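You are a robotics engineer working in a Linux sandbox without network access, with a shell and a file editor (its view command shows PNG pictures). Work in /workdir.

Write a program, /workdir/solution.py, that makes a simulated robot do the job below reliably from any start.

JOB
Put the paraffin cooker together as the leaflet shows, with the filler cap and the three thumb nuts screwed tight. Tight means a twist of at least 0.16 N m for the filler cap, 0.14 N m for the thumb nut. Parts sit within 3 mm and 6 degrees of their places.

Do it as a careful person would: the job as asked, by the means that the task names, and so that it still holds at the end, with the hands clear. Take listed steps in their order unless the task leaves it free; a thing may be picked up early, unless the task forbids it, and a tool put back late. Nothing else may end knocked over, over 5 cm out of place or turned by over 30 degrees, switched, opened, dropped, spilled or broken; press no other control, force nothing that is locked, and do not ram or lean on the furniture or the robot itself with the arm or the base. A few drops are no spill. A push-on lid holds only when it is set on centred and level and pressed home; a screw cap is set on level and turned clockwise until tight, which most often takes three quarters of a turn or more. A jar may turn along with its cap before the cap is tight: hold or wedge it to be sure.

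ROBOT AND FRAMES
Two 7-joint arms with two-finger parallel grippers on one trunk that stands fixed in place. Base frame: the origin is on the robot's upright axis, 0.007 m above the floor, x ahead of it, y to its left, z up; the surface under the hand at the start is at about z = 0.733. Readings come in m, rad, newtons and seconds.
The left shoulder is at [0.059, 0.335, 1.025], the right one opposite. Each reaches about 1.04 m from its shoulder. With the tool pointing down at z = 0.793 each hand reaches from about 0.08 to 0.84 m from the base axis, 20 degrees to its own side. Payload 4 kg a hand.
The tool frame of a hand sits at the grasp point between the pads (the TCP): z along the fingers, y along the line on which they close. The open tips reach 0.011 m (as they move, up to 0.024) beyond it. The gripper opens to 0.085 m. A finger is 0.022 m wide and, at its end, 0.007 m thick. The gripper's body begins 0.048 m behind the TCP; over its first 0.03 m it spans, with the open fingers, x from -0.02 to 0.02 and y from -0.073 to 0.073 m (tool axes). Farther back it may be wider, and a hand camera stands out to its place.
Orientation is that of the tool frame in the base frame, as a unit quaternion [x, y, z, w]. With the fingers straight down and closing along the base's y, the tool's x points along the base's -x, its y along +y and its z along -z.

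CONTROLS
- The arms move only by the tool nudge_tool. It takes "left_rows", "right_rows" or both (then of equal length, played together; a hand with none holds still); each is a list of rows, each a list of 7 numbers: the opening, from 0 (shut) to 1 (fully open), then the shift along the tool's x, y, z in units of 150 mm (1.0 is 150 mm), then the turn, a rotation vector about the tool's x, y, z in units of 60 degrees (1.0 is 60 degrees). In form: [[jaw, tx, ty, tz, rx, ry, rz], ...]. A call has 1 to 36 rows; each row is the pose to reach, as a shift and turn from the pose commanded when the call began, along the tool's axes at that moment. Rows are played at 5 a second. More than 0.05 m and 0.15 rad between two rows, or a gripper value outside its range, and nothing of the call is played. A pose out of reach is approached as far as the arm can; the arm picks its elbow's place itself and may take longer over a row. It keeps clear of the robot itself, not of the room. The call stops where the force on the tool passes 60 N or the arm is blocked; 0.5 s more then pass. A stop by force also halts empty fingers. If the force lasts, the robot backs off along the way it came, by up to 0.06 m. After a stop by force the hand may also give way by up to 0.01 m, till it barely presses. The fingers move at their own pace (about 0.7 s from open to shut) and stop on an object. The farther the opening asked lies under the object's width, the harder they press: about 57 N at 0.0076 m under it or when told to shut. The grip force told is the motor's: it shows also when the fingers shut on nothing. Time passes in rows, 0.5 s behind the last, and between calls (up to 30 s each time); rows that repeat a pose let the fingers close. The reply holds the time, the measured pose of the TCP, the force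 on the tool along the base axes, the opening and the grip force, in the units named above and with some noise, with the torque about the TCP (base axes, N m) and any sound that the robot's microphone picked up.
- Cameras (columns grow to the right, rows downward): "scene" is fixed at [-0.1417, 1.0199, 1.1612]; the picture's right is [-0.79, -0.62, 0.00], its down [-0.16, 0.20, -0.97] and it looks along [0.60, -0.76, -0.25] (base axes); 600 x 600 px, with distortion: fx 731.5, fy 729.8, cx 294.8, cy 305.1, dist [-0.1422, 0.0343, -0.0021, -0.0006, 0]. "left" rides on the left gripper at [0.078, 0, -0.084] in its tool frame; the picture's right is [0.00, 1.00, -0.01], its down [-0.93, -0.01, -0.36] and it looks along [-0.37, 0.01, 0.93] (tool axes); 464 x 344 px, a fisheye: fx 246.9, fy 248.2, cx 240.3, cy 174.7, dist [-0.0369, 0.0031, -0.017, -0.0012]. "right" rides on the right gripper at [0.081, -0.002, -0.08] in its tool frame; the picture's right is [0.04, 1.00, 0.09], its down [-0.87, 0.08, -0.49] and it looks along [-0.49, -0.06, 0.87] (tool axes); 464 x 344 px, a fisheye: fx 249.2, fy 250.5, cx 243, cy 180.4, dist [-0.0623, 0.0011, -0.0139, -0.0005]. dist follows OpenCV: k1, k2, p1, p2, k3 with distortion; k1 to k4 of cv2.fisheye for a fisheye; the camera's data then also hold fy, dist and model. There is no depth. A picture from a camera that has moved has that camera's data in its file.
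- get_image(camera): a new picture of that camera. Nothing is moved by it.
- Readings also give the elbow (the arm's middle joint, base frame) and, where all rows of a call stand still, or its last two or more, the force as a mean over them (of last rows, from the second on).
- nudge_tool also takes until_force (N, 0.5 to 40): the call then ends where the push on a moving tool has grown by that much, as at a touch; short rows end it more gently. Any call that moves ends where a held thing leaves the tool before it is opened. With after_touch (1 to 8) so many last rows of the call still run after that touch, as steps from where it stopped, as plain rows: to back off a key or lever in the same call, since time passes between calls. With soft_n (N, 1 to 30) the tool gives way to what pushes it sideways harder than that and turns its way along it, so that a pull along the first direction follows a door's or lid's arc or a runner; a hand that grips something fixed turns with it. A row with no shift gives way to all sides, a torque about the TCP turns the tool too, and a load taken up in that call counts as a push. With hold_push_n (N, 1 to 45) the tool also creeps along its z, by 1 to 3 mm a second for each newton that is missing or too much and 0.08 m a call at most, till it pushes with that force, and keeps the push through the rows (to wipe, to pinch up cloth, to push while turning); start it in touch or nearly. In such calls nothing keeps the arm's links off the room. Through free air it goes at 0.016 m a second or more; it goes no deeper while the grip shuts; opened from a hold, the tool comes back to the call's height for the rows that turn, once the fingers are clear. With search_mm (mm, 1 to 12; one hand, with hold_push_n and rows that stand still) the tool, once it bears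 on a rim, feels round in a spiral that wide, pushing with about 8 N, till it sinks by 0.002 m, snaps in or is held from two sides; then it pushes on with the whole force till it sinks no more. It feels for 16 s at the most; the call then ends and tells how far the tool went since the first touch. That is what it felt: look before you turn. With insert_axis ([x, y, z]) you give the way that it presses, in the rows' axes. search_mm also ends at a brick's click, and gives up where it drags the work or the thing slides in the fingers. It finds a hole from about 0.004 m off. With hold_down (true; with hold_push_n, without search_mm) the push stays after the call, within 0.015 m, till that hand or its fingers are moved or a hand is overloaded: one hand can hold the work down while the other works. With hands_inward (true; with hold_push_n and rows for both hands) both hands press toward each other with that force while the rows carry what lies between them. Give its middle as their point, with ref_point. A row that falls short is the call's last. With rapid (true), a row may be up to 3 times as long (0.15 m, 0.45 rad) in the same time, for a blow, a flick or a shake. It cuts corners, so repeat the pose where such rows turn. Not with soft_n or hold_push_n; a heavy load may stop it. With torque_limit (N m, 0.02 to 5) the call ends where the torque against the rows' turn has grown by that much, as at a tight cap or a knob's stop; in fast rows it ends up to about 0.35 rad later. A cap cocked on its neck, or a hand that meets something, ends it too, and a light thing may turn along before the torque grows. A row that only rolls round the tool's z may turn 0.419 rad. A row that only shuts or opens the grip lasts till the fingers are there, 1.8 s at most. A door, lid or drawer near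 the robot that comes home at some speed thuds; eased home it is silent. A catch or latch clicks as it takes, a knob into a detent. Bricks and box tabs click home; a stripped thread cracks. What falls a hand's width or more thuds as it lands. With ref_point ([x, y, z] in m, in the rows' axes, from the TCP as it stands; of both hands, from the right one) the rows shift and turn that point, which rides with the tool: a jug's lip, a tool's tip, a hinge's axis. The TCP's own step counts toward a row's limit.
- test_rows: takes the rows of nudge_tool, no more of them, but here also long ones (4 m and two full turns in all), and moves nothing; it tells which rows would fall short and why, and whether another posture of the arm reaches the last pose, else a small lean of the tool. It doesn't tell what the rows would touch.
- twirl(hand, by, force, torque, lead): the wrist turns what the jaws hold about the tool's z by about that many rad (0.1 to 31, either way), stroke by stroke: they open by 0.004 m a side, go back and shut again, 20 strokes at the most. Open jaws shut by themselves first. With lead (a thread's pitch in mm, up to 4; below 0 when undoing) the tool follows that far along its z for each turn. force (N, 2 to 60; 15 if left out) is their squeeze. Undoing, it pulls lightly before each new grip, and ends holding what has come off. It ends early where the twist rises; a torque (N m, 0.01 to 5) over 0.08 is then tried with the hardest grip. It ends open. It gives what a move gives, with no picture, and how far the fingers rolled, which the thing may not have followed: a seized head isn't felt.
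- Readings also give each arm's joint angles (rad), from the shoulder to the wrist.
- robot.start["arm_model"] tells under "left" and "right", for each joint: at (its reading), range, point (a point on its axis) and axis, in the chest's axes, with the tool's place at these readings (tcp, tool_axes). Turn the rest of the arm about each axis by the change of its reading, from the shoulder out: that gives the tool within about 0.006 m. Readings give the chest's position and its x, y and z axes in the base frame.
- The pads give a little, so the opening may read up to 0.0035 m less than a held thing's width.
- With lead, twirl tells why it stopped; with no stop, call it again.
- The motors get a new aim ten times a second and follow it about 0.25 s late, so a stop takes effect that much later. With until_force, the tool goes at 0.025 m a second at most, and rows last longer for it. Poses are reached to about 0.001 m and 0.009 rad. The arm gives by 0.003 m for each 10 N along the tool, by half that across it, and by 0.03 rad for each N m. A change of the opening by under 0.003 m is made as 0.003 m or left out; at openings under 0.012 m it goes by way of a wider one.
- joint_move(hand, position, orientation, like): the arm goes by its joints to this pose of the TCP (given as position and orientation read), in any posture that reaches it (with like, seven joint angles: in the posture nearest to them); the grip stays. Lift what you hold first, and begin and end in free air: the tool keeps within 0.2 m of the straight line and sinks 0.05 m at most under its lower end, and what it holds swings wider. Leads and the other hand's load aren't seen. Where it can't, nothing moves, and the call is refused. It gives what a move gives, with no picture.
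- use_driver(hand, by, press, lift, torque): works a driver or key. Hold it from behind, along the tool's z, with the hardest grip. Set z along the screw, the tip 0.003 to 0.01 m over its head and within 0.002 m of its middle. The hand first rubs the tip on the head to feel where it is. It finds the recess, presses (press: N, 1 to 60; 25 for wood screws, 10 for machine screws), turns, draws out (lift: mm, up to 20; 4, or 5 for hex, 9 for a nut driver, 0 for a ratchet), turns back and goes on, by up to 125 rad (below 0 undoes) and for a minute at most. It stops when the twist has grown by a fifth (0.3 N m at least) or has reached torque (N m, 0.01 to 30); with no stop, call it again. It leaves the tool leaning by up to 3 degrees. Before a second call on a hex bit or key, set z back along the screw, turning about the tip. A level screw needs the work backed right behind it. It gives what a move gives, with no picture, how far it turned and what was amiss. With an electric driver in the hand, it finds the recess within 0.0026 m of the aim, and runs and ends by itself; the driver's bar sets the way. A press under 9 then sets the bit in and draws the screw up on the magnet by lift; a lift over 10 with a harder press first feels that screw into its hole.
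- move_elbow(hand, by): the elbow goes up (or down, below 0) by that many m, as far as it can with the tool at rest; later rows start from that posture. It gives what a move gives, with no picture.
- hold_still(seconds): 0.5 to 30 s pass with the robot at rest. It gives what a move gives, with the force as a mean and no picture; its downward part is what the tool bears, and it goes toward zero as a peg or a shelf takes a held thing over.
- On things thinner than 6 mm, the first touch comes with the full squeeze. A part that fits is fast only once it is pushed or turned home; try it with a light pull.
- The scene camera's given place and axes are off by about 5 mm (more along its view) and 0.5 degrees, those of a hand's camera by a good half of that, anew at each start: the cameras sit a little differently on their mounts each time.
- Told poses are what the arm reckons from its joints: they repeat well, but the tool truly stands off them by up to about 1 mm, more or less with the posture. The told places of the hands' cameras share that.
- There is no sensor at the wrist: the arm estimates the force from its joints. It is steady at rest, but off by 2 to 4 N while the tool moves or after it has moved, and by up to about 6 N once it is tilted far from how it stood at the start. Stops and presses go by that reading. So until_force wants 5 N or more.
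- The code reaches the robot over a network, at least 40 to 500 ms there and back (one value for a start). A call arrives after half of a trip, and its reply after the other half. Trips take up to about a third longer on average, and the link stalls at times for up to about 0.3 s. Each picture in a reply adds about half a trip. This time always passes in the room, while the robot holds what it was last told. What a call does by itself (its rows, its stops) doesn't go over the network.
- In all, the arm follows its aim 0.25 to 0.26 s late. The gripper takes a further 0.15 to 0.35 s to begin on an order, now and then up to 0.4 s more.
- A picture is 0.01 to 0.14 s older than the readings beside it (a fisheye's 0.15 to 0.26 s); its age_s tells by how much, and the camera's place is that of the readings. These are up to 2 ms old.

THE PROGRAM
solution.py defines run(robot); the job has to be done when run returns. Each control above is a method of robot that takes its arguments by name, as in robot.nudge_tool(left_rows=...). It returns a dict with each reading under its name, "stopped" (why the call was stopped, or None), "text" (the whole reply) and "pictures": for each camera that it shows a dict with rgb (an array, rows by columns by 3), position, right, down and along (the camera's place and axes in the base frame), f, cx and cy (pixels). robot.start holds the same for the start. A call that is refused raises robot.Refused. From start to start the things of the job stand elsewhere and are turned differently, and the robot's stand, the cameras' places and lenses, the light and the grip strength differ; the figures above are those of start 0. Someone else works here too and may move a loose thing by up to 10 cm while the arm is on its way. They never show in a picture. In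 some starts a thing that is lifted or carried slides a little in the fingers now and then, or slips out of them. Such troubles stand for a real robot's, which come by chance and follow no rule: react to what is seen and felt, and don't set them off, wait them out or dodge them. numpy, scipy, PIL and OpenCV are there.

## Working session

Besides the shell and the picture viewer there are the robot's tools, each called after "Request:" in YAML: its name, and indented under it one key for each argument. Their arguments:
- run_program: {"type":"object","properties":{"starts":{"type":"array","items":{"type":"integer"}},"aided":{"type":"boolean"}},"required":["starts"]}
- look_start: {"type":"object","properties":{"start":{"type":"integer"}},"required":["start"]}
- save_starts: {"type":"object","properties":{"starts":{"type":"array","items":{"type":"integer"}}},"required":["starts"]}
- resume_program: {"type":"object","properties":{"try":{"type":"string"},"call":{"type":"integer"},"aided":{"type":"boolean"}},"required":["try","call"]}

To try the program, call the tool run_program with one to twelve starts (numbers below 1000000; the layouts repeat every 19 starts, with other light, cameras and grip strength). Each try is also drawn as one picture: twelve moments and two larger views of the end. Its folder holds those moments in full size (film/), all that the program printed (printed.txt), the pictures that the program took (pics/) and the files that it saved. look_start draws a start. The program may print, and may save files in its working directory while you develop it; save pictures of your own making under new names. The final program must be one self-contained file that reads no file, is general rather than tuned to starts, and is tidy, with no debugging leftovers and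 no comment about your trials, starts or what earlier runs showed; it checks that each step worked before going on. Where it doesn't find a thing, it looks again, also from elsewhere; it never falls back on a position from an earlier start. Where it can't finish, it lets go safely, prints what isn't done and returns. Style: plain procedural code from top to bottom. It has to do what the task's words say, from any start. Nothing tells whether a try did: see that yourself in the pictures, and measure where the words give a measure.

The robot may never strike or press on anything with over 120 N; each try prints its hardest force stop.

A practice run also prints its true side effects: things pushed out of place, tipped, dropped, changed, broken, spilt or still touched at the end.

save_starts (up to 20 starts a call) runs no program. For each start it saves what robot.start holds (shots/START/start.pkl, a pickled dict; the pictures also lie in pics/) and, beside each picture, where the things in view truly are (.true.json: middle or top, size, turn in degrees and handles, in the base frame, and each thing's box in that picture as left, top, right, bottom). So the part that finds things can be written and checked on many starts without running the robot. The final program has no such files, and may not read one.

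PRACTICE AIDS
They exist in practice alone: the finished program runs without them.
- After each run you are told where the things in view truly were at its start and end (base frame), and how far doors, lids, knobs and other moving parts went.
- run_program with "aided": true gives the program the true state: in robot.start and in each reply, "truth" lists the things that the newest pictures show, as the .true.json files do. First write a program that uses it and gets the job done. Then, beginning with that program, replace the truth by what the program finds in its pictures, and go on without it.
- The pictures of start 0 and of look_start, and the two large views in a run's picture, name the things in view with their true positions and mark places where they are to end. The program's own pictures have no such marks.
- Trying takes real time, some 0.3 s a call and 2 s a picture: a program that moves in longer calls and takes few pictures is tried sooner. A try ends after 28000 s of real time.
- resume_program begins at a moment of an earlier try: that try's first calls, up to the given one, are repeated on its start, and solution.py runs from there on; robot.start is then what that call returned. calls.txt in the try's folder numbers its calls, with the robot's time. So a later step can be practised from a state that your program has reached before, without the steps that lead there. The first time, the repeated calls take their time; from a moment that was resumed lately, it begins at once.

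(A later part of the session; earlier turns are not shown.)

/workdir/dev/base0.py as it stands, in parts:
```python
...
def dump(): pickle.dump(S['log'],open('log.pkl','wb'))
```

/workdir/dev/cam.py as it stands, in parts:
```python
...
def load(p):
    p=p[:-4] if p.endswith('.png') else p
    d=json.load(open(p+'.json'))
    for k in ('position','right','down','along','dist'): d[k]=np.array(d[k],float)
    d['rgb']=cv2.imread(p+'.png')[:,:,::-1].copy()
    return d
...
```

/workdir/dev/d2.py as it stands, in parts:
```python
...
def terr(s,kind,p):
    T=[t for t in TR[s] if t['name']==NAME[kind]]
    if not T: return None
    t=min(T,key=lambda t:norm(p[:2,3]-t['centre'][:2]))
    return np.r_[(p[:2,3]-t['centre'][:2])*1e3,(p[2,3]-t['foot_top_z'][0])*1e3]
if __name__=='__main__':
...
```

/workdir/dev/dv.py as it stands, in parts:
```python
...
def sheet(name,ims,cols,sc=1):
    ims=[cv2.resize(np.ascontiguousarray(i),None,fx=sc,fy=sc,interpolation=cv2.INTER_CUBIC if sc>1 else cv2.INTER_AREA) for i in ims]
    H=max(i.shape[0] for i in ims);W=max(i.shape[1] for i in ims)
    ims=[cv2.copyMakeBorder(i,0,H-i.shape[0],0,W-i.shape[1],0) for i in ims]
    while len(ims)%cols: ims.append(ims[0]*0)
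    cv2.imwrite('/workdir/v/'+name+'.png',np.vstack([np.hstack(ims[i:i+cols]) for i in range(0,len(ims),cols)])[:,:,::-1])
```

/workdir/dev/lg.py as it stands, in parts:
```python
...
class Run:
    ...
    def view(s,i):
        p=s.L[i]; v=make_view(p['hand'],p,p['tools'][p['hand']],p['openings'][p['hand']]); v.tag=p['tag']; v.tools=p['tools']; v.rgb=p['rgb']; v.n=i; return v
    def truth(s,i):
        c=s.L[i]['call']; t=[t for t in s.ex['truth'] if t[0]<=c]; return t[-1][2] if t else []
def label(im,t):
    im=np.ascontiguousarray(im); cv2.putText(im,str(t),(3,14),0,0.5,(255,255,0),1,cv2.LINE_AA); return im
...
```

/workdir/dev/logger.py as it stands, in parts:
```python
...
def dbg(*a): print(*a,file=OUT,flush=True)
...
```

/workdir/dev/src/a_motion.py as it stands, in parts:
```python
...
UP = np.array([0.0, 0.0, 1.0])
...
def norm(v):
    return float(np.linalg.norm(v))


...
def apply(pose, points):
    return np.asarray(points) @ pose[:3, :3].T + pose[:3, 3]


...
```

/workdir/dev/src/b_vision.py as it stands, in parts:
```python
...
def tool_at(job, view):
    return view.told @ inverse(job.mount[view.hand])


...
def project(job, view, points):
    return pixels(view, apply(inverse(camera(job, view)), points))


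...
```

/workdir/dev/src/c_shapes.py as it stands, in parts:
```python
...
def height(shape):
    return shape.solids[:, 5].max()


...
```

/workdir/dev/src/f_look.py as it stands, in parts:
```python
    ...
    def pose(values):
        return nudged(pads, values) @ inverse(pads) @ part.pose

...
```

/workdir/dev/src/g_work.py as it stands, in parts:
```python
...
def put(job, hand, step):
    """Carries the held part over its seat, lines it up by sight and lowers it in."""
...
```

```bash
cd /workdir/dev; cat >> lg.py <<'EOF'
NAMES={'wick':'wick','narrow sleeve':'narrow burner sleeve','wide sleeve':'wide burner sleeve','chimney':'cooker chimney','spreader':'flame spreader','stand':'pot stand','spacer':'spacer','cap':'filler cap','nut':'thumb nut','tank':'paraffin cooker tank'}
def near_truth(R,i,kind,c):
    ts=[t for t in R.truth(i) if t['name']==NAMES[kind]]
    if not ts: return None
    t=min(ts,key=lambda t:norm(np.array(t['centre'])-c))
    return t if norm(np.array(t['centre'])-c)<0.03 else None
def tilt(T): return np.degrees(np.arccos(min(1,T[2,2])))
EOF
cat > s2.py <<'EOF'
from lg import *
H=[]
for s in (38,39,42,43,48,50,52,53,54):
    R=Run(f'015_start{s}'); out=[]
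    for i,p in enumerate(R.L):
        d=pickle.loads(p['state']); h=p['hand']; part=d['held'][h]
        if not part: continue
        job=R.job(i); v=R.view(i)
        if p['tag'].startswith('pick'): first=part.pose.copy(); i0=i
        T=tool_at(job,v)@first; c=apply(T,height(job.shapes[part.kind])/2*UP)
        t=near_truth(R,i,part.kind,c)
        if t is None: H.append((s,i,i0,part.kind,first,None,None)); continue
        e=(np.array(t['centre'])-c)@tool_at(job,v)[:3,:3]*1e3
        H.append((s,i,i0,part.kind,first,e,t['tilt']-tilt(T)))
        if norm(e)>1.6 or abs(t['tilt']-tilt(T))>1.5: out.append(f"{i}{'*' if i==i0 else ''} {part.kind[:6]} {e.round(0).astype(int)} t{t['tilt']}/{tilt(T):.0f}")
    print(s,' | '.join(out))
pickle.dump(H,open('held15.pkl','wb'))
EOF
OMP_NUM_THREADS=1 python s2.py
```

```text
38 45* cap [ 1  0 -1] t0/0 | 47 cap [ 1  0 -1] t4/5 | 59* wick [0 0 2] t1/0 | 60 wick [-1  0  2] t1/1 | 61 wick [-1  0  2] t8/8 | 62 wick [-1  0  2] t9/8 | 63 wick [-1  0  1] t7/6 | 70 wick [-1  1  1] t0/0 | 77* wick [-1  2  1] t1/0 | 78 wick [0 0 2] t1/0 | 79 wick [0 1 2] t8/8 | 80 wick [0 1 2] t13/13 | 81 wick [0 1 2] t12/12 | 82 wick [0 1 1] t23/20
39 77 wick [0 0 2] t0/0 | 83* wick [0 0 2] t0/0 | 84 wick [0 0 2] t1/1 | 85 wick [-1  0  2] t1/1 | 115* wide s [-1  0  2] t0/0 | 116 wide s [0 0 2] t1/1 | 123* chimne [ 1 -1  1] t0/0 | 124 chimne [ 1 -1  2] t7/7 | 125 chimne [ 0 -1  2] t8/7 | 163* stand [-2  2  1] t0/0 | 164 stand [-2  2  1] t0/0 | 165 stand [-1  2  1] t0/0
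42 70* wick [-1  1  2] t0/1 | 71 wick [-2  0  2] t0/0 | 72 wick [-1  0  2] t0/0 | 78* wick [-1  0  2] t1/1 | 79 wick [0 1 2] t1/0 | 80 wick [-1  1  2] t3/2 | 96* wick [-1  1  2] t1/0 | 97 wick [-3  1  2] t1/1 | 98 wick [-3  1  2] t1/0 | 99 wick [-2  1  2] t1/0 | 100 wick [-3  1  2] t1/0 | 101 wick [-2  0  3] t1/0 | 102 wick [-2  1  2] t1/0 | 103 wick [-3  1  3] t1/0 | 104 wick [-3  1  3] t1/1 | 110* wick [-1  0  2] t1/0 | 111 wick [-1  1  2] t1/0 | 112 wick [-1  1  2] t5/5 | 118* narrow [-1  0  2] t0/0 | 119 narrow [-2  0  2] t0/0 | 120 narrow [-1  0  2] t0/0 | 126* wide s [-2  2 -1] t3/0 | 127 wide s [-2  3 -1] t1/4 | 128 wide s [-1  3 -1] t1/5 | 134* chimne [-2  3  2] t1/0 | 135 chimne [-7  1  2] t10/9 | 136 chimne [-8  2  2] t8/8 | 142* spread [-2  0  1] t0/0 | 143 spread [-1  1  2] t0/0 | 144 spread [-1  1  2] t0/0 | 158* spacer [-1  0  2] t0/0 | 159 spacer [-1  0  2] t1/1 | 160 spacer [-1  1  2] t1/1 | 176* stand [-2  2  1] t0/0 | 177 stand [-2  2  1] t1/0 | 178 stand [-1  2  1] t0/0
43 78* wick [-1  0  2] t0/0 | 79 wick [-1  0  2] t0/0 | 80 wick [-1  0  2] t0/0 | 86* wick [0 0 2] t0/0 | 87 wick [-1  0  2] t0/0 | 96 wick [0 0 2] t0/0 | 110* narrow [0 0 2] t0/0 | 111 narrow [-2  0  2] t1/0 | 112 narrow [-1 -1  1] t0/0 | 118* wide s [0 2 0] t2/0 | 119 wide s [ 1  2 -1] t0/3 | 120 wide s [ 1  2 -1] t0/3 | 126* chimne [-2  0  1] t1/0 | 127 chimne [-3 -1  1] t8/7 | 128 chimne [-2 -1  1] t8/7 | 166* stand [-2  2  1] t1/1 | 167 stand [-1  3  1] t1/1 | 168 stand [-1  3  1] t0/0
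48 46 cap [ 1  1 -2] t3/3 | 75* wick [0 1 1] t2/0 | 99* wick [0 1 1] t2/0 | 115* wide s [-1  3 -4] t3/0 | 116 wide s [-1  3 -4] t1/3 | 117 wide s [-1  2 -4] t1/3 | 123* chimne [0 2 0] t2/0 | 124 chimne [-1  2  0] t7/9 | 125 chimne [0 2 0] t7/9 | 163* stand [-1 -3  1] t0/0 | 164 stand [-1 -2  1] t0/0 | 165 stand [-1 -3  1] t0/0
50 45* cap [-1  0  1] t1/1 | 70 wick [1 0 1] t15/5 | 71 wick [ 1 -1  1] t11/1 | 72 wick [2 0 1] t18/3 | 73 wick [2 0 1] t14/7 | 172 wick [0 0 0] t12/7 | 173 wick [0 0 0] t1/7 | 177 wick [ 0 -1  1] t5/3 | 178 wick [1 0 1] t23/13 | 179 wick [1 0 1] t23/13 | 180 wick [2 0 1] t23/13 | 181 wick [1 0 1] t23/13 | 271 wick [-1 -1  1] t1/0 | 277* wick [-1 -1  2] t0/0 | 278 wick [0 0 2] t0/0 | 279 wick [-1  0  2] t0/0
52 98* wick [1 0 0] t3/0 | 99 wick [ 1  0 -1] t3/0 | 100 wick [0 0 0] t3/1 | 101 wick [ 2  0 -1] t7/1 | 102 wick [ 1  0 -1] t5/2 | 103 wick [1 0 0] t5/12 | 104 wick [2 0 0] t2/5 | 105 wick [ 2  0 -1] t7/5 | 106 wick [1 0 0] t3/8 | 107 wick [ 2  0 -1] t3/8 | 108 wick [1 0 0] t3/7 | 124 wick [0 0 0] t2/0 | 162* wide s [0 1 3] t0/0 | 163 wide s [0 1 3] t0/0 | 164 wide s [0 1 3] t1/0 | 170* chimne [-1 -1 -1] t2/0 | 171 chimne [-1 -1  0] t8/10 | 172 chimne [ 0 -1 -1] t8/10 | 210* stand [-2 -2  9] t9/0 | 211 stand [-3 -2 13] t3/9 | 212 stand [-2 -2 13] t0/12
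53 45* cap [ 1  0 -2] t0/0 | 46 cap [ 1  0 -1] t0/0 | 47 cap [ 2 -1 -2] t1/1 | 71 wick [1 0 2] t1/0 | 103 wick [ 0 -1  2] t1/0 | 104 wick [ 0 -1  2] t1/0 | 156* wide s [0 0 2] t0/0 | 164* chimne [-3 -2  2] t1/0 | 165 chimne [-2  0  8] t9/7 | 166 chimne [-1  0  9] t8/6 | 244* stand [-1 -3  1] t0/0 | 245 stand [-2 -2  1] t0/0 | 246 stand [-1 -3  1] t0/0
54 108* wick [-1  0  1] t1/0 | 110 wick [-1  1  2] t0/0 | 111 wick [0 0 2] t6/5 | 112 wick [-1  0  2] t16/14 | 118* wick [0 0 0] t2/0 | 119 wick [0 0 1] t2/0 | 120 wick [0 0 1] t2/0 | 126* wick [ 0 -1  0] t2/0 | 134 wick [1 0 0] t17/15 | 135 wick [ 1  0 -1] t17/13 | 136 wick [1 0 0] t30/26 | 137 wick [1 0 1] t30/26 | 138 wick [1 0 0] t30/27
```

```bash
cd /workdir/dev; cat > s3.py <<'EOF'
import re,glob,sys
for f in sorted(glob.glob(f'../runs/{sys.argv[1]}*/dbg.txt')):
    txt=open(f).read(); out=[]
    for blk in txt.split('== fit_part')[1:]:
        kind=' '.join(blk.split('\n')[0].split()[2:])
        if kind!='wick' : continue
        ch=len([l for l in blk.split('\n') if 'see_held' in l and '[0.0 0 0 0 0 0]' not in l])
        low=re.findall(r'lower/put.* e \[\s*(\S+)\s+(\S+)\s+(\S+?)\s*\]',blk)
        lean=re.findall(r'lean (\S+)',blk)
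        out.append(f"{lean[0] if lean else ''} ch{ch} "+','.join('%.0f'%float(l[2]) for l in low))
    print(f.split('/')[2],' | '.join(out))
EOF
python s3.py 015; awk '/== fit_part/{n++} n==6' ../runs/015_start42/dbg.txt | cut -c1-165 | sed -n 9,70p
```

```text
015_start38 0.30 ch4 27,27,8 | 0.30 ch1 6 | 0.30 ch3 13,13,24,23
015_start39 0.00 ch0 5 | 0.00 ch0 6 | 0.00 ch0 6 | 0.00 ch1 6 | 0.00 ch0 6 | 0.15 ch0 5
015_start42 0.15 ch0 5 | 0.30 ch0 6 | 0.45 ch2 7 | 0.45 ch1 23,23,2 | 0.60 ch1 24,24,24,24,23,23,6 | 0.60 ch1 6
015_start43 0.15 ch2 2 | 0.30 ch1 6 | 0.45 ch0 7 | 0.45 ch0 7 | 0.30 ch1 6 | 0.45 ch1 7
015_start44 
015_start48 0.00 ch0 5 | 0.00 ch0 5 | 0.00 ch1 7 | 0.00 ch0 4 | 0.00 ch0 5 | 0.15 ch1 8
015_start49 
015_start50 0.00 ch0 5 | 0.15 ch5 23,23,25,25,28,28 | 0.15 ch0 6 | 0.30 ch4 23,23,12,12,13,13,22,22,26,26,26,26 | 0.15 ch0 6 | 0.30 ch0 6 |  ch0  |  ch0  |  ch0 
015_start51 
015_start52 0.00 ch6 17,17,11,11,9,9,28,28,8 | 0.00 ch1 4 | 0.00 ch1 6 | 0.45 ch0 5 | 0.45 ch0 5 | 0.30 ch0 5
015_start53 0.00 ch1 21,4 | 0.15 ch0 6 | 0.15 ch0 5 | 0.15 ch1 4 | 0.00 ch2 5 | 0.00 ch1 5
015_start54 0.30 ch3 23,23,5 | 0.30 ch3 23,23,9 | 0.15 ch0 5 | 0.30 ch7 14,14,27,27,26,25,25,25,17,17,25,24 | 0.30 ch1 5 | 0.15 ch2 26,26,4 |  ch0  |  ch0  |  ch0 
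   see_loose wick [93, 94, 95] [0.2 0.1 0.6 0 0 0] 0.63 [0.57, 0.57, 0.64] [46, 53, 67]
   #285 set_jaw/close_on r t542 W748 p [0.6287, -0.2659, 0.7809] F [-3.1, 2.1, -1.1] Tz -0.02 w 0.0124 e [0.1 0.1 0.2]  
   #286 rise/pick r t544 W749 p [0.6283, -0.2658, 0.8051] F [-3.1, 1.0, -1.8] Tz 0.09 w 0.0124 e [-0.4  0.1 -0.8]  
   see_held wick 96 [-1.1 0.1 0.9 0 -0.5 0] 0.60 0.62 0.0s 
== put 287 97 right wick
   #288 travel/look_from r t550 W755 p [0.7358, 0.0836, 0.9029] F [1.1, -2.5, -0.6] Tz 0.09 w 0.0124 e [-1.8  0.6  0.9]  
   see_held wick 97 [0.0 0 0 0 0 0] 0.32 0.32 0.3s 
   see_tank tank [97] [0.1 1.8 0.3 0 0 -0.4] 0.52 [0.52] [322]
   #290 put/fit_part r t552 W758 p [0.7376, 0.085, 0.874] F [0.7, -1.8, -0.2] Tz -0.14 w 0.0124 e [-0.2  0.4  0. ]  
   see_held wick 98 [0.0 0 0 0 0 0] 0.28 0.28 0.3s 
   see_tank tank [98] [0.5 -0.4 0.3 0 0 0.2] 0.50 [0.5] [344]
   #292 put/fit_part r t553 W760 p [0.7381, 0.0837, 0.8702] F [2.1, -0.9, 1.2] Tz 0.13 w 0.0124 e [-0.1 -0.6  0.2]  
   #293 put/fit_part r t554 W761 p [0.7385, 0.0851, 0.8673] F [1.7, -0.9, 0.5] Tz 0.09 w 0.0124 e [0.3 0.8 0.3]  
   #294 put/fit_part r t555 W762 p [0.7379, 0.0838, 0.8644] F [1.5, -0.3, 0.2] Tz -0.02 w 0.0124 e [-0.3 -0.5 -0.6]  
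   #295 lower/put r t556 W764 p [0.7387, 0.0843, 0.8638] F [1.8, -1.5, 1.0] Tz 0.2 w 0.0124 e [ 0.5 -0.  24. ] SHORT {'stopped': 'row 5 (right hand): the force on th
   #296 lower/put r t558 W766 p [0.7387, 0.0837, 0.8635] F [1.6, -1.2, -0.6] Tz 0.0 w 0.0124 e [ 0.5 -0.6 23.7] SHORT {'stopped': 'row 6 (right hand): the force on t
   #297 rise/put r t559 W767 p [0.738, 0.0835, 0.8744] F [1.9, -1.5, -1.2] Tz 0.0 w 0.0124 e [-0.7 -0.2  0.4]  
   #298 travel/look_from r t561 W769 p [0.7383, 0.0848, 0.8978] F [0.8, -1.9, -0.8] Tz 0.02 w 0.0124 e [ 0.1  0.5 -0.6]  
   see_held wick 99 [0.0 0 0 0 0 0] 0.29 0.29 0.3s 
   see_tank tank [99] [-0.1 -0.2 0.3 0 0 0.1] 0.52 [0.52] [305]
   #300 put/fit_part r t563 W772 p [0.738, 0.0842, 0.8744] F [2.1, -1.2, 0.0] Tz 0.22 w 0.0124 e [-0.1  0.   0.4]  
   see_held wick 100 [0.0 0 0 0 0 0] 0.27 0.27 0.3s 
   see_tank tank [100] [0.1 0.3 0.3 0 0 -0.1] 0.51 [0.51] [355]
   #302 put/fit_part r t564 W774 p [0.7378, 0.0843, 0.8696] F [1.2, -0.6, 0.3] Tz -0.01 w 0.0124 e [-0.4 -0.1 -0.4]  
   #303 put/fit_part r t565 W775 p [0.738, 0.0844, 0.8668] F [2.1, -1.3, 1.1] Tz 0.11 w 0.0124 e [-0.2 -0.  -0.2]  
   #304 put/fit_part r t566 W775 p [0.7384, 0.0843, 0.8646] F [1.7, -2.6, -0.8] Tz 0.17 w 0.0124 e [ 0.2 -0.1 -0.4]  
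   #305 lower/put r t567 W778 p [0.739, 0.0847, 0.8637] F [1.6, -0.1, -0.1] Tz -0.02 w 0.0124 e [ 0.8  0.3 23.9] SHORT {'stopped': 'row 6 (right hand): the force on 
   #306 lower/put r t569 W780 p [0.739, 0.0839, 0.8635] F [1.3, -2.3, 0.0] Tz 0.0 w 0.0124 e [ 0.8 -0.5 23.7] SHORT {'stopped': 'row 5 (right hand): the force on the
   #307 rise/put r t570 W781 p [0.7383, 0.0846, 0.8739] F [2.2, -1.5, -2.3] Tz 0.13 w 0.0124 e [-0.7  0.7 -0.1]  
   #308 travel/look_from r t572 W782 p [0.7387, 0.0842, 0.8986] F [1.1, -1.1, -1.6] Tz 0.08 w 0.0124 e [ 0.5 -0.2  0.6]  
   see_held wick 101 [0.0 0 0 0 0 0] 0.27 0.27 0.3s 
   see_tank tank [101] [-0.2 -0.2 0.3 0 0 0] 0.52 [0.52] [309]
   #310 put/fit_part r t574 W785 p [0.737, 0.085, 0.8738] F [1.5, -2.3, 0.4] Tz 0.19 w 0.0124 e [-1.   0.7 -0.1]  
   see_held wick 102 [0.0 0 0 0 0 0] 0.22 0.22 0.3s 
   see_tank tank [102] [-0.1 0.2 0.4 0 0 0] 0.50 [0.5] [348]
   #312 put/fit_part r t575 W787 p [0.739, 0.0847, 0.8701] F [0.8, -1.2, 0.1] Tz 0.07 w 0.0124 e [ 0.5 -0.4 -0.6]  
   #313 put/fit_part r t576 W788 p [0.7391, 0.0844, 0.8677] F [2.1, -0.7, 0.0] Tz 0.13 w 0.0124 e [ 0.6 -0.7 -0. ]  
   #314 put/fit_part r t576 W789 p [0.7377, 0.0854, 0.8654] F [1.4, -0.4, -0.5] Tz 0.05 w 0.0124 e [-0.8  0.3 -0.3]  
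   #315 lower/put r t578 W791 p [0.7385, 0.0861, 0.8636] F [1.6, -1.7, 0.1] Tz -0.05 w 0.0124 e [-0.   1.  23.1] SHORT {'stopped': 'row 6 (right hand): the force on 
   #316 lower/put r t580 W793 p [0.7387, 0.0859, 0.8637] F [0.8, -0.8, 0.2] Tz -0.12 w 0.0124 e [ 0.2  0.8 23.2] SHORT {'stopped': 'row 5 (right hand): the force on 
   #317 rise/put r t581 W794 p [0.7371, 0.0855, 0.8746] F [2.2, -0.2, -0.2] Tz 0.01 w 0.0124 e [-1.6 -0.4 -0.1]  
   #318 travel/look_from r t583 W796 p [0.7384, 0.0847, 0.8982] F [1.2, -0.3, -1.3] Tz -0.13 w 0.0124 e [0.5 0.3 0.2]  
   see_held wick 103 [0.0 0 0 0 0 0] 0.24 0.24 0.4s 
   see_tank tank [103] [0.3 0 0.3 0 0 0] 0.51 [0.51] [311]
   #320 put/fit_part r t584 W799 p [0.7381, 0.0839, 0.8736] F [2.1, -1.3, 0.1] Tz 0.08 w 0.0124 e [-0.1 -0.5 -0.4]  
   see_held wick 104 [0.0 0 0 0 0 0] 0.24 0.24 0.3s 
   see_tank tank [104] [-0.4 -0.1 0.2 0 0 0] 0.50 [0.5] [347]
   #322 put/fit_part r t586 W801 p [0.7373, 0.0837, 0.8696] F [1.4, -0.9, -0.3] Tz 0.09 w 0.0124 e [0.2 0.  0.4]  
   #323 put/fit_part r t586 W802 p [0.7365, 0.084, 0.8657] F [3.0, -1.2, -0.8] Tz 0.26 w 0.0124 e [-0.6  0.3 -0.5]  
   #324 put/fit_part r t587 W802 p [0.7373, 0.0843, 0.8648] F [1.5, -1.5, -0.3] Tz 0.17 w 0.0124 e [0.2 0.6 0.6]  
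   #325 lower/put r t591 W807 p [0.7387, 0.0823, 0.8454] F [5.1, -2.5, 2.2] Tz 0.14 w 0.0124 e [ 1.6 -1.4  6.4] SHORT {'stopped': 'row 13 (right hand): the force on 
   #326 set_jaw/release r t592 W808 p [0.737, 0.0833, 0.8455] F [0.9, -1.1, -1.4] Tz 0.08 w 0.0195 e [-1.7  1.   0.1]  
   #327 travel/look_from r t594 W809 p [0.7373, 0.0834, 0.9004] F [1.4, -2.5, -0.7] Tz 0.08 w 0.0195 e [ 0.3  0.1 -0.1]  
   #329 travel/look_from r t598 W812 p [0.737, 0.0836, 0.9003] F [2.0, -0.5, -1.2] Tz 0.06 w 0.0195 e [-0.3  0.2 -0.1]  
   see_tank tank [105, 106] [0.2 -0.3 0.5 0 0 0.1] 0.52 [0.48, 0.53] [412, 782]
   check_seat wick [105, 106] [0.8 -1.0 0.1 0.8 0.7 0] 0.42 [0.35, 0.45] [48, 50]
```

```bash
cd /workdir/runs; sed -n 628,648p 015_start42/dbg.txt | cut -c1-230; echo; sed -n 377,395p 015_start53/dbg.txt | cut -c1-230; echo; sed -n 299,315p 015_start53/dbg.txt | cut -c1-230;  sed -n 213,240p 015_start42/dbg.txt | cut -c1-150
```

```text
   #622 pick/fit_part l t1065 W1343 p [0.5092, 0.1994, 0.7737] F [-1.1, -2.4, -0.8] Tz -0.05 w 0.0367 e [-0.1 -0.   0.1]  
   see_loose nut [197, 198, 199] [-0.1 0 -0.3 0 0 0] 0.57 [0.74, 0.42, 0.5] [91, 89, 112]
   #624 set_jaw/close_on l t1067 W1345 p [0.5094, 0.1995, 0.774] F [-1.0, -2.1, -0.2] Tz -0.06 w 0.0231 e [0.2 0.1 0.3]  
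   #625 rise/pick l t1068 W1347 p [0.5091, 0.199, 0.7992] F [0.5, -2.0, -3.8] Tz -0.26 w 0.0231 e [-0.3 -0.5  0.2]  
   see_held nut 200 [0.0 0 0 0 0 0] 0.45 0.45 0.4s 
== put 626 201 left nut
   #627 travel/look_from l t1071 W1351 p [0.5612, 0.1882, 0.8786] F [-1.1, -1.5, -2.6] Tz 0.0 w 0.0 e [-189.3   41.3  -76.9] SHORT {'stopped': 'row 7 (left hand): the held thing left the tool; the commanded pose is now the measure
TROUBLE in put the nut slipped out of the fingers
TROUBLE in fit_part the nut slipped out of the fingers
== let_go 627 201
   #628 set_jaw/let_go l t1072 W1352 p [0.5616, 0.1881, 0.8786] F [-0.8, -1.4, -2.4] Tz -0.04 w 0.0101 e [ 0.4 -0.1  0. ]  
   #629 travel/park l t1077 W1356 p [0.2997, 0.62, 1.0804] F [0.7, -2.9, -1.9] Tz -0.06 w 0.0101 e [-0.3  0.   0.4]  
== take_stock 630 201
   tank [714.2  68.3 732.8  -0.   -0.  122.7] [-0.8 0.3 -0.9 0 0 0] size 1.012 [array([ 1.8, -0.3, -6.5,  0.2,  0.4, -0.3]), array([ 0.2, -0.3,  4.4, -0. ,  0.1,  0.3])]  []
      nut [527.6 192.8 742.6   0.   -0.    0. ] 0.60
== fit_part 704 237 nut
== pick 704 237 left nut lean 0.30
   #705 travel/park r t1192 W1473 p [0.2977, -0.6185, 1.0795] F [-1.1, 0.2, -0.8] Tz -0.23 w 0.0853 e [-2.3  1.5 -0.5]  
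   #707 travel/look_from l t1199 W1478 p [0.5086, 0.2428, 0.8098] F [0.0, -0.4, -2.0] Tz -0.17 w 0.0367 e [1.8 0.1 1.2]  
   #709 travel/look_from l t1201 W1480 p [0.5261, 0.1974, 0.8166] F [0.7, -1.1, -1.6] Tz -0.1 w 0.0367 e [ 0.3 -0.2 -0.6]  
   see_loose nut [237, 238] [0.1 0.2 1.3 0 0 0] 0.71 [0.74, 0.63] [98, 89]

   see_loose spreader [169, 170, 171] [0 -0.1 -0.1 0 0 0] 0.77 [0.78, 0.78, 0.7] [150, 192, 202]
   #469 set_jaw/close_on r t808 W1009 p [0.3862, -0.4759, 0.7821] F [-0.3, 0.8, 1.7] Tz -0.08 w 0.0139 e [0.1 0.  0.2]  
   #470 rise/pick r t809 W1011 p [0.3856, -0.4765, 0.807] F [-1.8, 1.3, -0.9] Tz -0.23 w 0.0139 e [-0.6 -0.6 -0.1]  
   see_held spreader 172 [0.0 0 0 0 0 0] 0.66 0.66 0.5s 
== put 471 173 right spreader
   #472 travel/look_from r t815 W1017 p [0.6007, -0.0511, 0.9425] F [-2.8, 0.0, -0.5] Tz -0.2 w 0.0 e [-12.9 -24.   -0.4] SHORT {'stopped': 'row 23 (right hand): the held thing left the tool; the commanded pose is now the measured
TROUBLE in put the spreader slipped out of the fingers
TROUBLE in fit_part the spreader slipped out of the fingers
== let_go 472 173
   #473 set_jaw/let_go r t816 W1018 p [0.6004, -0.051, 0.9427] F [-1.6, 1.5, 1.6] Tz -0.23 w 0.0099 e [-0.3  0.1  0.2]  
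   #474 travel/park r t822 W1022 p [0.3005, -0.6203, 1.0807] F [0.0, 1.5, 1.0] Tz -0.23 w 0.0099 e [ 0.5 -0.3  0.7]  
== take_stock 475 173
   tank [ 613.1  -26.8  741.6    0.    -0.  -129.3] [-0.2 0.5 0 0 0 -0.2] size 0.999 [array([-0.2, -1.3, -1.4, -0.1,  0.2, -0.1]), array([ 2.7, -0.8,  0.6, -0. ,  0.3,  0. ])]  []
      spreader [ 617.1 -356.2  742.5    0.     0.    -0. ] 0.73
== fit_part 549 209 spreader
== pick 549 209 right spreader lean 0.00
   #550 travel/look_from r t939 W1130 p [0.5389, -0.362, 0.8194] F [0.2, 1.3, -1.0] Tz -0.11 w 0.0273 e [-0.7  0.1  0.1]  
   #552 travel/look_from r t941 W1133 p [0.6179, -0.3564, 0.8259] F [-0.2, 1.3, -0.4] Tz -0.02 w 0.0273 e [ 0.8 -0.2  0.3]  
   see_loose spreader [209, 210] [0.1 -0.4 0 0 0 0] 0.80 [0.75, 0.82] [156, 190]

   check_seat narrow sleeve [113, 114] [-1.1 0.7 -0.2 0.3 0.9 0] 0.56 [0.63, 0.49] [263, 269]
== fit_part 331 115 wide sleeve
== pick 331 115 right wide sleeve lean 0.00
   #332 travel/look_from r t602 W802 p [0.5632, -0.3804, 0.8636] F [-0.2, 2.0, 0.3] Tz -0.12 w 0.0177 e [-0.7 -0.5  0.5]  
   #334 travel/look_from r t604 W805 p [0.658, -0.3734, 0.8698] F [-0.9, 0.9, 0.3] Tz -0.21 w 0.0177 e [ 0.4 -0.7  0.1]  
   see_loose wide sleeve [115, 116] [0.6 0.1 0.5 0 0 0] 0.06 [0.05, 0.06] [355, 406]
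TROUBLE in pick the wide sleeve is no longer where it was
TROUBLE in fit_part the wide sleeve is no longer where it was
== let_go 335 117
   #336 travel/park r t609 W808 p [0.2993, -0.6192, 1.08] F [-0.4, 1.4, 0.8] Tz -0.11 w 0.0177 e [-0.7  0.8  0. ]  
== take_stock 337 117
   tank [ 613.1  -27.2  741.1    0.    -0.  -129.4] [0.1 0.2 -0.3 0 0 0] size 0.999 [array([-0.2, -1.3, -1.4, -0.1,  0.2, -0.1]), array([ 2.7, -0.8,  0.6, -0. ,  0.3,  0. ])]  []
      wide sleeve [ 565.  -450.   742.1    0.    -0.     0. ] 0.55
== fit_part 411 153 wide sleeve
== pick 411 153 right wide sleeve lean 0.00
   #412 travel/look_from r t727 W921 p [0.4868, -0.4426, 0.8652] F [-0.3, 1.7, -1.2] Tz -0.09 w 0.017 e [-0.9 -0.2  0.9]  
   #414 travel/look_from r t729 W924 p [0.5732, -0.4037, 0.8708] F [-1.8, 0.3, 0.2] Tz -0.12 w 0.017 e [-0.  -0.2 -0.2]  
   #260 lower/put l t503 W707 p [0.7422, 0.0534, 0.8618] F [0.0, 0.1, 0.2] Tz -0.12 w 0.0124 e [ 0.5 -0.4 23.2] SHORT {'stopped': 'row 6 (left hand): 
   #261 lower/put l t504 W709 p [0.7416, 0.0537, 0.8617] F [-0.3, -1.1, 0.3] Tz -0.04 w 0.0124 e [-0.1 -0.1 23.1] SHORT {'stopped': 'row 5 (left hand)
   #262 rise/put l t505 W710 p [0.7412, 0.0535, 0.873] F [0.0, 0.3, -1.4] Tz -0.09 w 0.0124 e [-0.4 -0.2  0.2]  
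   #263 travel/look_from l t507 W712 p [0.7419, 0.054, 0.8803] F [-1.0, -0.1, -2.7] Tz -0.1 w 0.0124 e [ 0.2  0.2 -0.7]  
   see_held wick 89 [0.0 0 0 0 0 0] 0.35 0.35 0.0s 
   see_tank tank [89] [-0.1 0.3 -0.1 0 0 0] 0.57 [0.57] [510]
   #265 put/fit_part l t508 W714 p [0.7419, 0.0534, 0.8729] F [-0.3, -0.9, -2.2] Tz -0.02 w 0.0124 e [ 0.3 -0.7  0.2]  
   see_held wick 90 [-8.8 0.3 -0.5 -0.3 -9.7 0.1] 0.33 0.44 0.4s SLID
   see_tank tank [90] [-0.4 0.3 -0.3 0 0 -0.2] 0.55 [0.55] [524]
   #267 put/fit_part l t510 W716 p [0.7403, 0.0552, 0.8718] F [-0.1, 0.1, -2.0] Tz -0.06 w 0.0124 e [-0.5  0.7  0.5]  
   #268 put/fit_part l t511 W717 p [0.741, 0.0546, 0.8677] F [0.6, 0.0, -1.1] Tz 0.0 w 0.0124 e [ 0.2  0.1 -0.6]  
   #269 put/fit_part l t511 W718 p [0.7408, 0.0546, 0.8668] F [0.9, -0.2, -1.2] Tz 0.01 w 0.0124 e [0.  0.1 0.5]  
   #270 lower/put l t515 W722 p [0.743, 0.0562, 0.8426] F [2.7, 3.5, 2.4] Tz -0.08 w 0.0124 e [2.2 1.7 1.5]  
   #271 set_jaw/release l t517 W724 p [0.7429, 0.0562, 0.8425] F [-0.6, 1.3, -0.9] Tz -0.17 w 0.0195 e [-0.1  0.  -0.1]  
   #272 travel/look_from l t519 W727 p [0.7416, 0.0541, 0.8948] F [0.0, -0.2, -1.5] Tz -0.14 w 0.0195 e [-1.3 -2.1 -1.7]  
   #274 travel/look_from l t522 W732 p [0.7417, 0.0544, 0.8948] F [-1.5, 0.2, -2.0] Tz -0.16 w 0.0195 e [0.1 0.3 0. ]  
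   see_tank tank [91, 92] [0.2 -1.2 0 0 0 -0.7] 0.52 [0.52, 0.51] [465, 732]
   check_seat wick [91, 92] [-0.3 -1.7 0.5 0.2 0.3 0] 0.49 [0.76, 0.18] [48, 50]
== fit_part 275 93 wick
== pick 275 93 right wick lean 0.60
   #276 travel/park l t529 W737 p [0.298, 0.6191, 1.0801] F [-0.1, -1.8, -0.6] Tz 0.01 w 0.0195 e [-2.  -0.9  0.1]  
   #278 travel/look_from r t536 W741 p [0.6226, -0.2633, 0.8159] F [-3.1, 0.6, -1.6] Tz 0.13 w 0.026 e [0.4 0.2 0.3]  
   #280 travel/look_from r t537 W743 p [0.6273, -0.2663, 0.8164] F [-3.6, 2.3, -1.4] Tz -0.04 w 0.026 e [-0.5  0.1  0.5]  
   see_loose wick [93, 94] [0.4 0.9 1.0 0 0 0] 0.62 [0.58, 0.6] [45, 53]
   #282 pick/fit_part r t539 W745 p [0.6284, -0.2655, 0.7924] F [-4.4, 1.4, -0.4] Tz 0.01 w 0.026 e [ 0.2 -0.  -0.3]  
   #283 pick/fit_part r t541 W746 p [0.6286, -0.266, 0.7807] F [-3.2, 2.2, -1.2] Tz -0.02 w 0.026 e [ 0.4 -0.5  0. ]  
   see_loose wick [93, 94, 95] [0.2 0.1 0.6 0 0 0] 0.63 [0.57, 0.57, 0.64] [46, 53, 67]
   #285 set_jaw/close_on r t542 W748 p [0.6287, -0.2659, 0.7809] F [-3.1, 2.1, -1.1] Tz -0.02 w 0.0124 e [0.1 0.1 0.2]  
```

```bash
cd /workdir/runs; sed -n 31,39p 015_start44/dbg.txt | cut -c1-230; sed -n 85,96p 015_start44/dbg.txt | cut -c1-200;  sed -n 58,75p 015_start51/dbg.txt | cut -c1-200; sed -n 59,70p 015_start43/dbg.txt | cut -c1-200; cat 015_start49/dbg.txt | cut -c1-500 | tail -12
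```

```text
== pick 92 42 right cap lean 0.30
   #93 travel/park l t222 W352 p [0.2996, 0.6207, 1.0779] F [0.5, 0.3, 0.0] Tz -0.03 w 0.0205 e [-0.4  0.7 -2.1]  
   #95 travel/look_from r t230 W358 p [0.3328, -0.291, 0.8244] F [0.4, -0.4, 0.4] Tz 0.34 w 0.0432 e [-0.7 -0.  -0.5]  
   #97 travel/look_from r t233 W360 p [0.3529, -0.3332, 0.8232] F [2.0, 1.2, -1.1] Tz 0.11 w 0.0432 e [ 0.1 -1.1  0.2]  
   see_loose cap [42, 43] [-0.4 0.4 -1.0 0 0 0] 0.51 [0.49, 0.49] [57, 83]
   #99 pick/fit_part r t236 W364 p [0.3525, -0.3308, 0.7808] F [-1.8, -0.3, 2.7] Tz 0.47 w 0.0432 e [0.1 0.8 0.2]  
   #100 pick/fit_part r t237 W366 p [0.3525, -0.3308, 0.7807] F [-0.9, -0.2, -1.6] Tz 0.24 w 0.0432 e [ 0.1  0.8 12.1] SHORT {'stopped': 'row 3 (right hand): the force on the tool changed by as much as was asked; the commanded pos
TROUBLE in pick the fingers met something beside the cap
TROUBLE in fit_part the fingers met something beside the cap
== turn_tank 281 126 -2.0943951023931953
   #282 travel/reach_cooker r t586 W738 p [0.6429, -0.0953, 0.911] F [1.2, -1.3, -0.6] Tz 0.21 w 0.0637 e [-0.4 -0.5  0.9]  
   see_tank tank [126] [-0.2 -0.1 0.1 0 0 0.1] 0.80 [0.8] [1127]
   #284 reach_cooker/turn_tank r t589 W741 p [0.6429, -0.0948, 0.8749] F [2.0, 0.5, -1.7] Tz 0.5 w 0.0637 e [-0.3  0.1 -0.4]  
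   see_tank tank [127] [0.2 0.3 0.2 0 0 0] 0.74 [0.74] [1132]
   #286 reach_cooker/turn_tank r t592 W744 p [0.6432, -0.0953, 0.8351] F [0.7, -0.8, 0.5] Tz 0.2 w 0.0637 e [-0.1 -0.6 -0.2]  
   #287 set_jaw/close_on r t595 W746 p [0.6427, -0.095, 0.8352] F [1.6, -0.5, -1.8] Tz 0.18 w 0.0524 e [-0.5  0.3  0.1]  
   #288 turn_tank/arranged r t599 W752 p [0.6306, -0.0628, 0.8376] F [-3.2, 0.7, 1.0] Tz 0.01 w 0.0 e [-20.2 -26.6   2.4] SHORT {'stopped': 'row 17 (right hand): the held thing left the tool; the comm
   #289 set_jaw/turn_tank r t602 W755 p [0.633, -0.0651, 0.8369] F [2.0, -1.3, 0.0] Tz 0.16 w 0.0632 e [ 2.4 -2.3 -0.7]  
   #290 travel/look_from r t604 W757 p [0.6322, -0.0649, 0.9088] F [-0.5, -0.2, -0.7] Tz 0.4 w 0.0632 e [-0.8  0.2 -0.1]  
   see_tank tank [128] [1.3 0.9 -0.1 0 0 -0.3] 0.05 [0.05] [1116]
TROUBLE in turn_tank the tank did not turn as it should
== turn_tank 115 50 -1.5707963267948966
   #116 travel/reach_cooker l t236 W366 p [0.6457, 0.0062, 0.9005] F [1.2, 0.4, -1.0] Tz 0.16 w 0.062 e [-0.5  0.2 -0.3]  
   see_tank tank [50] [0.0 -0.3 0.5 0 0 0] 0.79 [0.79] [1108]
   #118 reach_cooker/turn_tank l t238 W369 p [0.6464, 0.0058, 0.8694] F [0.3, -0.4, -0.3] Tz 0.07 w 0.062 e [0.2 0.  0.4]  
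   see_tank tank [51] [-0.3 0 0.6 0 0 0] 0.76 [0.76] [1102]
   #120 reach_cooker/turn_tank l t241 W372 p [0.6456, 0.0057, 0.8286] F [1.6, 1.7, -0.2] Tz 0.18 w 0.062 e [-0.3 -0.1 -0.5]  
   #121 set_jaw/close_on l t243 W375 p [0.6449, 0.0054, 0.8284] F [-2.9, 3.4, -0.2] Tz 0.25 w 0.0505 e [-0.7 -0.3 -0.2]  
   #122 turn_tank/arranged l t247 W380 p [0.6321, 0.0238, 0.8316] F [-1.9, -0.4, -2.3] Tz 0.29 w 0.0132 e [-10.8 -28.9   3.2] SHORT {'stopped': 'row 14 (left hand): the held thing left the tool; the c
   #123 set_jaw/turn_tank l t249 W382 p [0.6331, 0.0233, 0.8318] F [0.7, -1.3, -1.5] Tz 0.23 w 0.0611 e [ 1.  -0.5  0.2]  
   #124 travel/look_from l t251 W384 p [0.6333, 0.0231, 0.9039] F [1.7, 1.0, 0.0] Tz 0.13 w 0.0611 e [ 0.2 -0.2  0.1]  
   see_tank tank [52] [0.2 -1.3 0 0 0 0.1] 0.06 [0.06] [1112]
TROUBLE in turn_tank the tank did not turn as it should
TROUBLE in screw the tank did not turn as it should
== let_go 125 53
   #126 travel/park l t257 W389 p [0.2986, 0.6205, 1.0787] F [0.6, -1.5, -1.5] Tz 0.12 w 0.0611 e [-1.4  0.5 -1.3]  
== take_stock 127 53
   tank [654.2  55.8 737.3  -0.    0.  -29.3] [-13.3 25.7 -0.4 0 0 35.7] size 1.003 [array([ 1.4,  1.5, -1.4,  0.2, -0. ,  0.1]), array([-1. ,  1.3,  1.6,  0.1,  0. , -0.1])]  []
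== screw 201 89 cap
== turn_tank 117 50 1.0471975511965976
   #118 travel/reach_cooker r t246 W387 p [0.629, 0.0772, 0.9017] F [-0.2, 1.5, -1.4] Tz -0.23 w 0.0608 e [0.4 0.1 0.2]  
   see_tank tank [50] [0.1 -0.1 0.5 0 0 0] 0.79 [0.79] [1020]
   #120 reach_cooker/turn_tank r t248 W390 p [0.6287, 0.0774, 0.8769] F [0.2, 0.4, -1.0] Tz 0.09 w 0.0608 e [-0.   0.4 -0.1]  
   see_tank tank [51] [-0.1 0 0.2 0 0 0] 0.78 [0.78] [1101]
   #122 reach_cooker/turn_tank r t251 W393 p [0.6286, 0.0769, 0.8364] F [0.9, -0.1, -1.0] Tz -0.03 w 0.0608 e [-0.  -0.1 -0.3]  
   #123 set_jaw/close_on r t253 W396 p [0.6282, 0.0768, 0.8367] F [-1.5, 0.8, -0.8] Tz -0.12 w 0.0484 e [-0.4 -0.1  0.3]  
   #124 turn_tank/arranged r t257 W403 p [0.6461, 0.04, 0.8348] F [0.4, 0.8, -1.2] Tz -0.04 w 0.0489 e [ 0.3 -0.8 -1.9]  
   #125 set_jaw/turn_tank r t258 W404 p [0.646, 0.0408, 0.8369] F [2.1, 0.7, -1.2] Tz 0.17 w 0.0603 e [-0.1  0.8  2.1]  
   #126 travel/look_from r t260 W406 p [0.6464, 0.0408, 0.9006] F [1.2, 1.0, -1.6] Tz -0.34 w 0.0601 e [ 0.4  0.  -0.3]  
   see_tank tank [52] [2.4 -2.6 0.5 0 0 -2.4] 0.59 [0.59] [1016]
   #128 travel/park r t268 W415 p [0.3011, -0.6208, 1.0799] F [1.3, 1.8, -0.8] Tz -0.14 w 0.0601 e [ 1.1 -0.8 -0.1]  
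   #89 travel/look_from l t169 W209 p [0.5553, 0.1998, 0.9647] F [-1.0, 0.3, -0.8] Tz 0.15 w 0.0505 e [ 0.3 -0.1  0.5]  
   #91 travel/look_from l t174 W214 p [0.5545, 0.1994, 0.9639] F [0.6, -0.2, -1.9] Tz 0.13 w 0.0205 e [-0.5 -0.5  0.1]  
   #141 travel/park l t266 W406 p [0.3188, 0.616, 1.0801] F [0.2, -0.3, -1.8] Tz 0.14 w 0.0851 e [18.8 -4.   0.1] SHORT {'left hand out of reach, approached as far as the arm can': 'row 18 (row 18: joint 1 at its end (1 is at the shoulder); short by 0.02 m and 0.052 rad)'}
0.0205
right_grip_force: 0.0
right_joint angles: [-0.799, 0.154, 0.096, 1.58, -0.012, 1.405, 0.047]
right_elbow: [0.1012, -0.38, 1.441]
left joints allow a turn about the tool's z of: [2.443, -3.84]
chest position: [0.0, 0.0001, 1.0249]
chest axes: [[1.0, 0.0, 0.0], [0.0, 1.0, 0.0], [0.0, 0.0, 1.0]] [-3.063, -0.616, -1.445, 1.548, -0.646, 1.653, 0.77] [18.8 -4.0 0.1 0.5 -1.8 -2.3]
== let_go 141 66
END 406.1431565284729
```

```bash
cd /workdir/dev; cat > s4.py <<'EOF'
from lg import *
ims=[]
for a in sys.argv[1:]:
    r,ii=a.split(':'); R=Run(r)
    for i in map(int,ii.split(',')):
        v=R.view(i); job=R.job(i); im=v.rgb.copy()
        if v.hand in job.mount:
            for p in project(job,v,job.clutter): cv2.circle(im,(int(p[0]),int(p[1])),0,(255,0,0),-1)
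        ims.append(label(im,f'{r[-7:]} {i} {v.tag[:22]}'))
sheet('a',ims,3)
EOF
grep -n "see_loose cap" ../runs/015_start44/dbg.txt; OMP_NUM_THREADS=1 python s4.py 015_start44:42,43,119 015_start42:90,91,92
```

```text
35:   see_loose cap [42, 43] [-0.4 0.4 -1.0 0 0 0] 0.51 [0.49, 0.49] [57, 83]
48:   see_loose cap [80, 81] [-0.3 0.8 -2.4 0 0 0] 0.50 [0.49, 0.48] [61, 82]
61:   see_loose cap [118, 119] [-0.5 0.9 -1.7 0 0 0] 0.51 [0.5, 0.49] [62, 82]
64:   see_loose cap [118, 119, 120] [0 0.2 0.3 0 0 0] 0.52 [0.47, 0.51, 0.5] [62, 82, 118]
```

View /workdir/v/a.png

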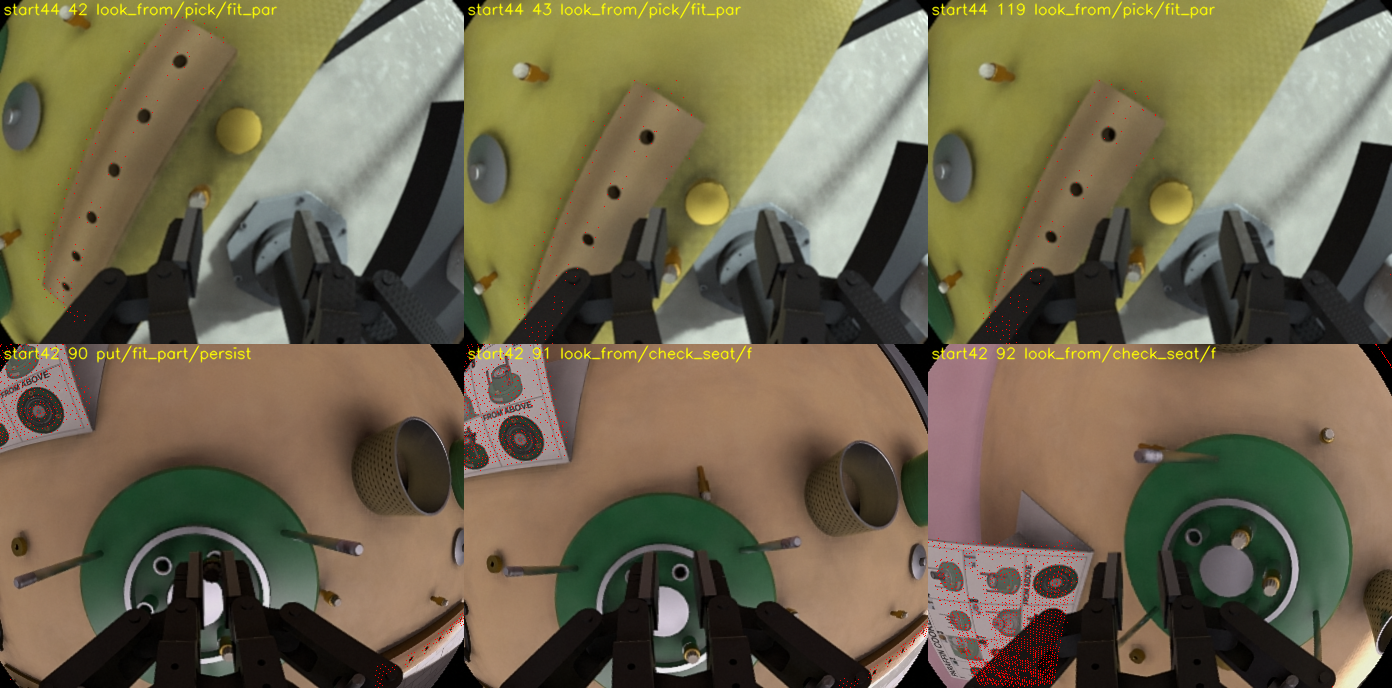

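```bash
cd /workdir/dev; cat > s5.py <<'EOF'
import re,glob,sys,numpy as np
np.set_printoptions(precision=2,suppress=True,linewidth=200)
D={}
for f in sorted(glob.glob(f'../runs/{sys.argv[1]}*/dbg.txt')):
    for m in re.finditer(r'check_seat ([a-z ]+) \[(\d+).*?\] \[(.*?)\] (\S+) \[(.*?)\]',open(f).read()):
        d=list(map(float,m[3].split())); s=eval('['+m[5]+']')
        D.setdefault(m[1],[]).append([np.hypot(d[0],d[1]),d[2],np.hypot(d[3],d[4]),float(m[4]),min(s)])
for k,v in D.items():
    v=np.array(v); print(k,len(v),'xy',np.percentile(v[:,0],[50,100]),'z',np.percentile(v[:,1],[0,50,100]),'tilt',np.percentile(v[:,2],[50,100]),'sup',np.percentile(v[:,3],[0,50,100]),'min',np.percentile(v[:,4],[0,50]))
EOF
python s5.py 015; cat > s6.py <<'EOF'
from lg import *
for s,name in((53,'wide burner sleeve'),(54,'filler cap')):
    R=Run(f'015_start{s}'); last=None
    for c,n,tr in R.ex['truth']:
        for t in tr:
            if t['name']==name:
                if last is None or norm(np.subtract(t['centre'],last))>0.01: print(s,c,n,'prev seen',lc if last else 0,t['centre'],t['yaw'])
                last=t['centre']; lc=c
        if c>340 or s==54 and c>100: break
R=Run('015_start49')
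print({(t['name'],tuple(t['centre']),t['tilt'],tuple(t['foot_top_z'])) for c,n,tr in R.ex['truth'] for t in tr if t['name'] in('wick','paraffin cooker tank')})
import json
for f in sorted(glob.glob('/workdir/shots/*/pics/*.true.json')+glob.glob('/workdir/shots/*/*.true.json')):
    d=json.load(open(f)); d=d if isinstance(d,list) else d.get('things',d)
    x=[(t['name'],t['tilt']) for t in d if t.get('tilt',0)>2 and t['name'] in NAMES.values()]
    if x: print(f[15:],x)
EOF
OMP_NUM_THREADS=1 python s6.py
```

```text
cap 20 xy [0.81 5.11] z [-4.2 -0.6  1.5] tilt [0.87 2.35] sup [0.45 0.68 0.74] min [0.41 0.62]
wick 47 xy [0.54 2.12] z [-2.3  0.1  0.7] tilt [0.45 1.17] sup [0.16 0.47 0.55] min [0.1  0.41]
narrow sleeve 6 xy [0.96 2.56] z [-0.8   0.25  0.5 ] tilt [0.57 1.68] sup [0.56 0.63 0.7 ] min [0.49 0.58]
wide sleeve 6 xy [0.46 1.34] z [0.2  0.65 1.  ] tilt [0.34 0.9 ] sup [0.6  0.67 0.74] min [0.34 0.54]
chimney 6 xy [1.09 1.75] z [0.2  0.45 0.8 ] tilt [0.75 1.13] sup [0.51 0.57 0.63] min [0.44 0.49]
spreader 6 xy [0.22 0.5 ] z [-0.4  0.   0.5] tilt [0.5  0.61] sup [0.72 0.77 0.81] min [0.68 0.72]
spacer 18 xy [0.42 1.03] z [-2.5 -0.8  0.1] tilt [0.28 0.91] sup [0.56 0.68 0.78] min [0.45 0.62]
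stand 6 xy [0.2  0.28] z [-0.5  -0.15  0.1 ] tilt [0.18 0.45] sup [0.63 0.67 0.71] min [0.56 0.65]
nut 18 xy [0.59 2.91] z [-3.1 -0.9  0.8] tilt [0.82 1.91] sup [0.34 0.66 0.8 ] min [0.32 0.6 ]
53 1 0 prev seen 0 [0.635, -0.413, 0.783] -96.0
53 95 42 prev seen 80 [0.562, -0.44, 0.783] -96.0
53 243 85 prev seen 242 [0.565, -0.45, 0.783] -95.0
54 1 0 prev seen 0 [0.844, -0.235, 0.75] -161.0
54 99 44 prev seen 1 [0.803, -0.181, 0.75] -161.0
{('wick', (0.445, 0.013, 0.758), 0, (0.737, 0.779)), ('wick', (0.513, 0.01, 0.758), 0, (0.737, 0.779)), ('wick', (0.398, -0.237, 0.744), 90, (0.736, 0.751)), ('wick', (0.459, -0.059, 0.758), 0, (0.737, 0.779)), ('paraffin cooker tank', (0.575, 0.194, 0.825), 0, (0.737, 0.912)), ('wick', (0.493, 0.044, 0.758), 0, (0.737, 0.779)), ('wick', (0.61, -0.259, 0.758), 0, (0.737, 0.779))}
11/pics/000_left.true.json [('wick', 90)]
11/pics/000_right.true.json [('wick', 90)]
11/pics/000_scene.true.json [('wick', 90)]
14/pics/000_left.true.json [('wick', 4), ('wick', 6)]
14/pics/000_right.true.json [('wick', 4), ('wick', 6)]
14/pics/000_scene.true.json [('wick', 4), ('wick', 6)]
```

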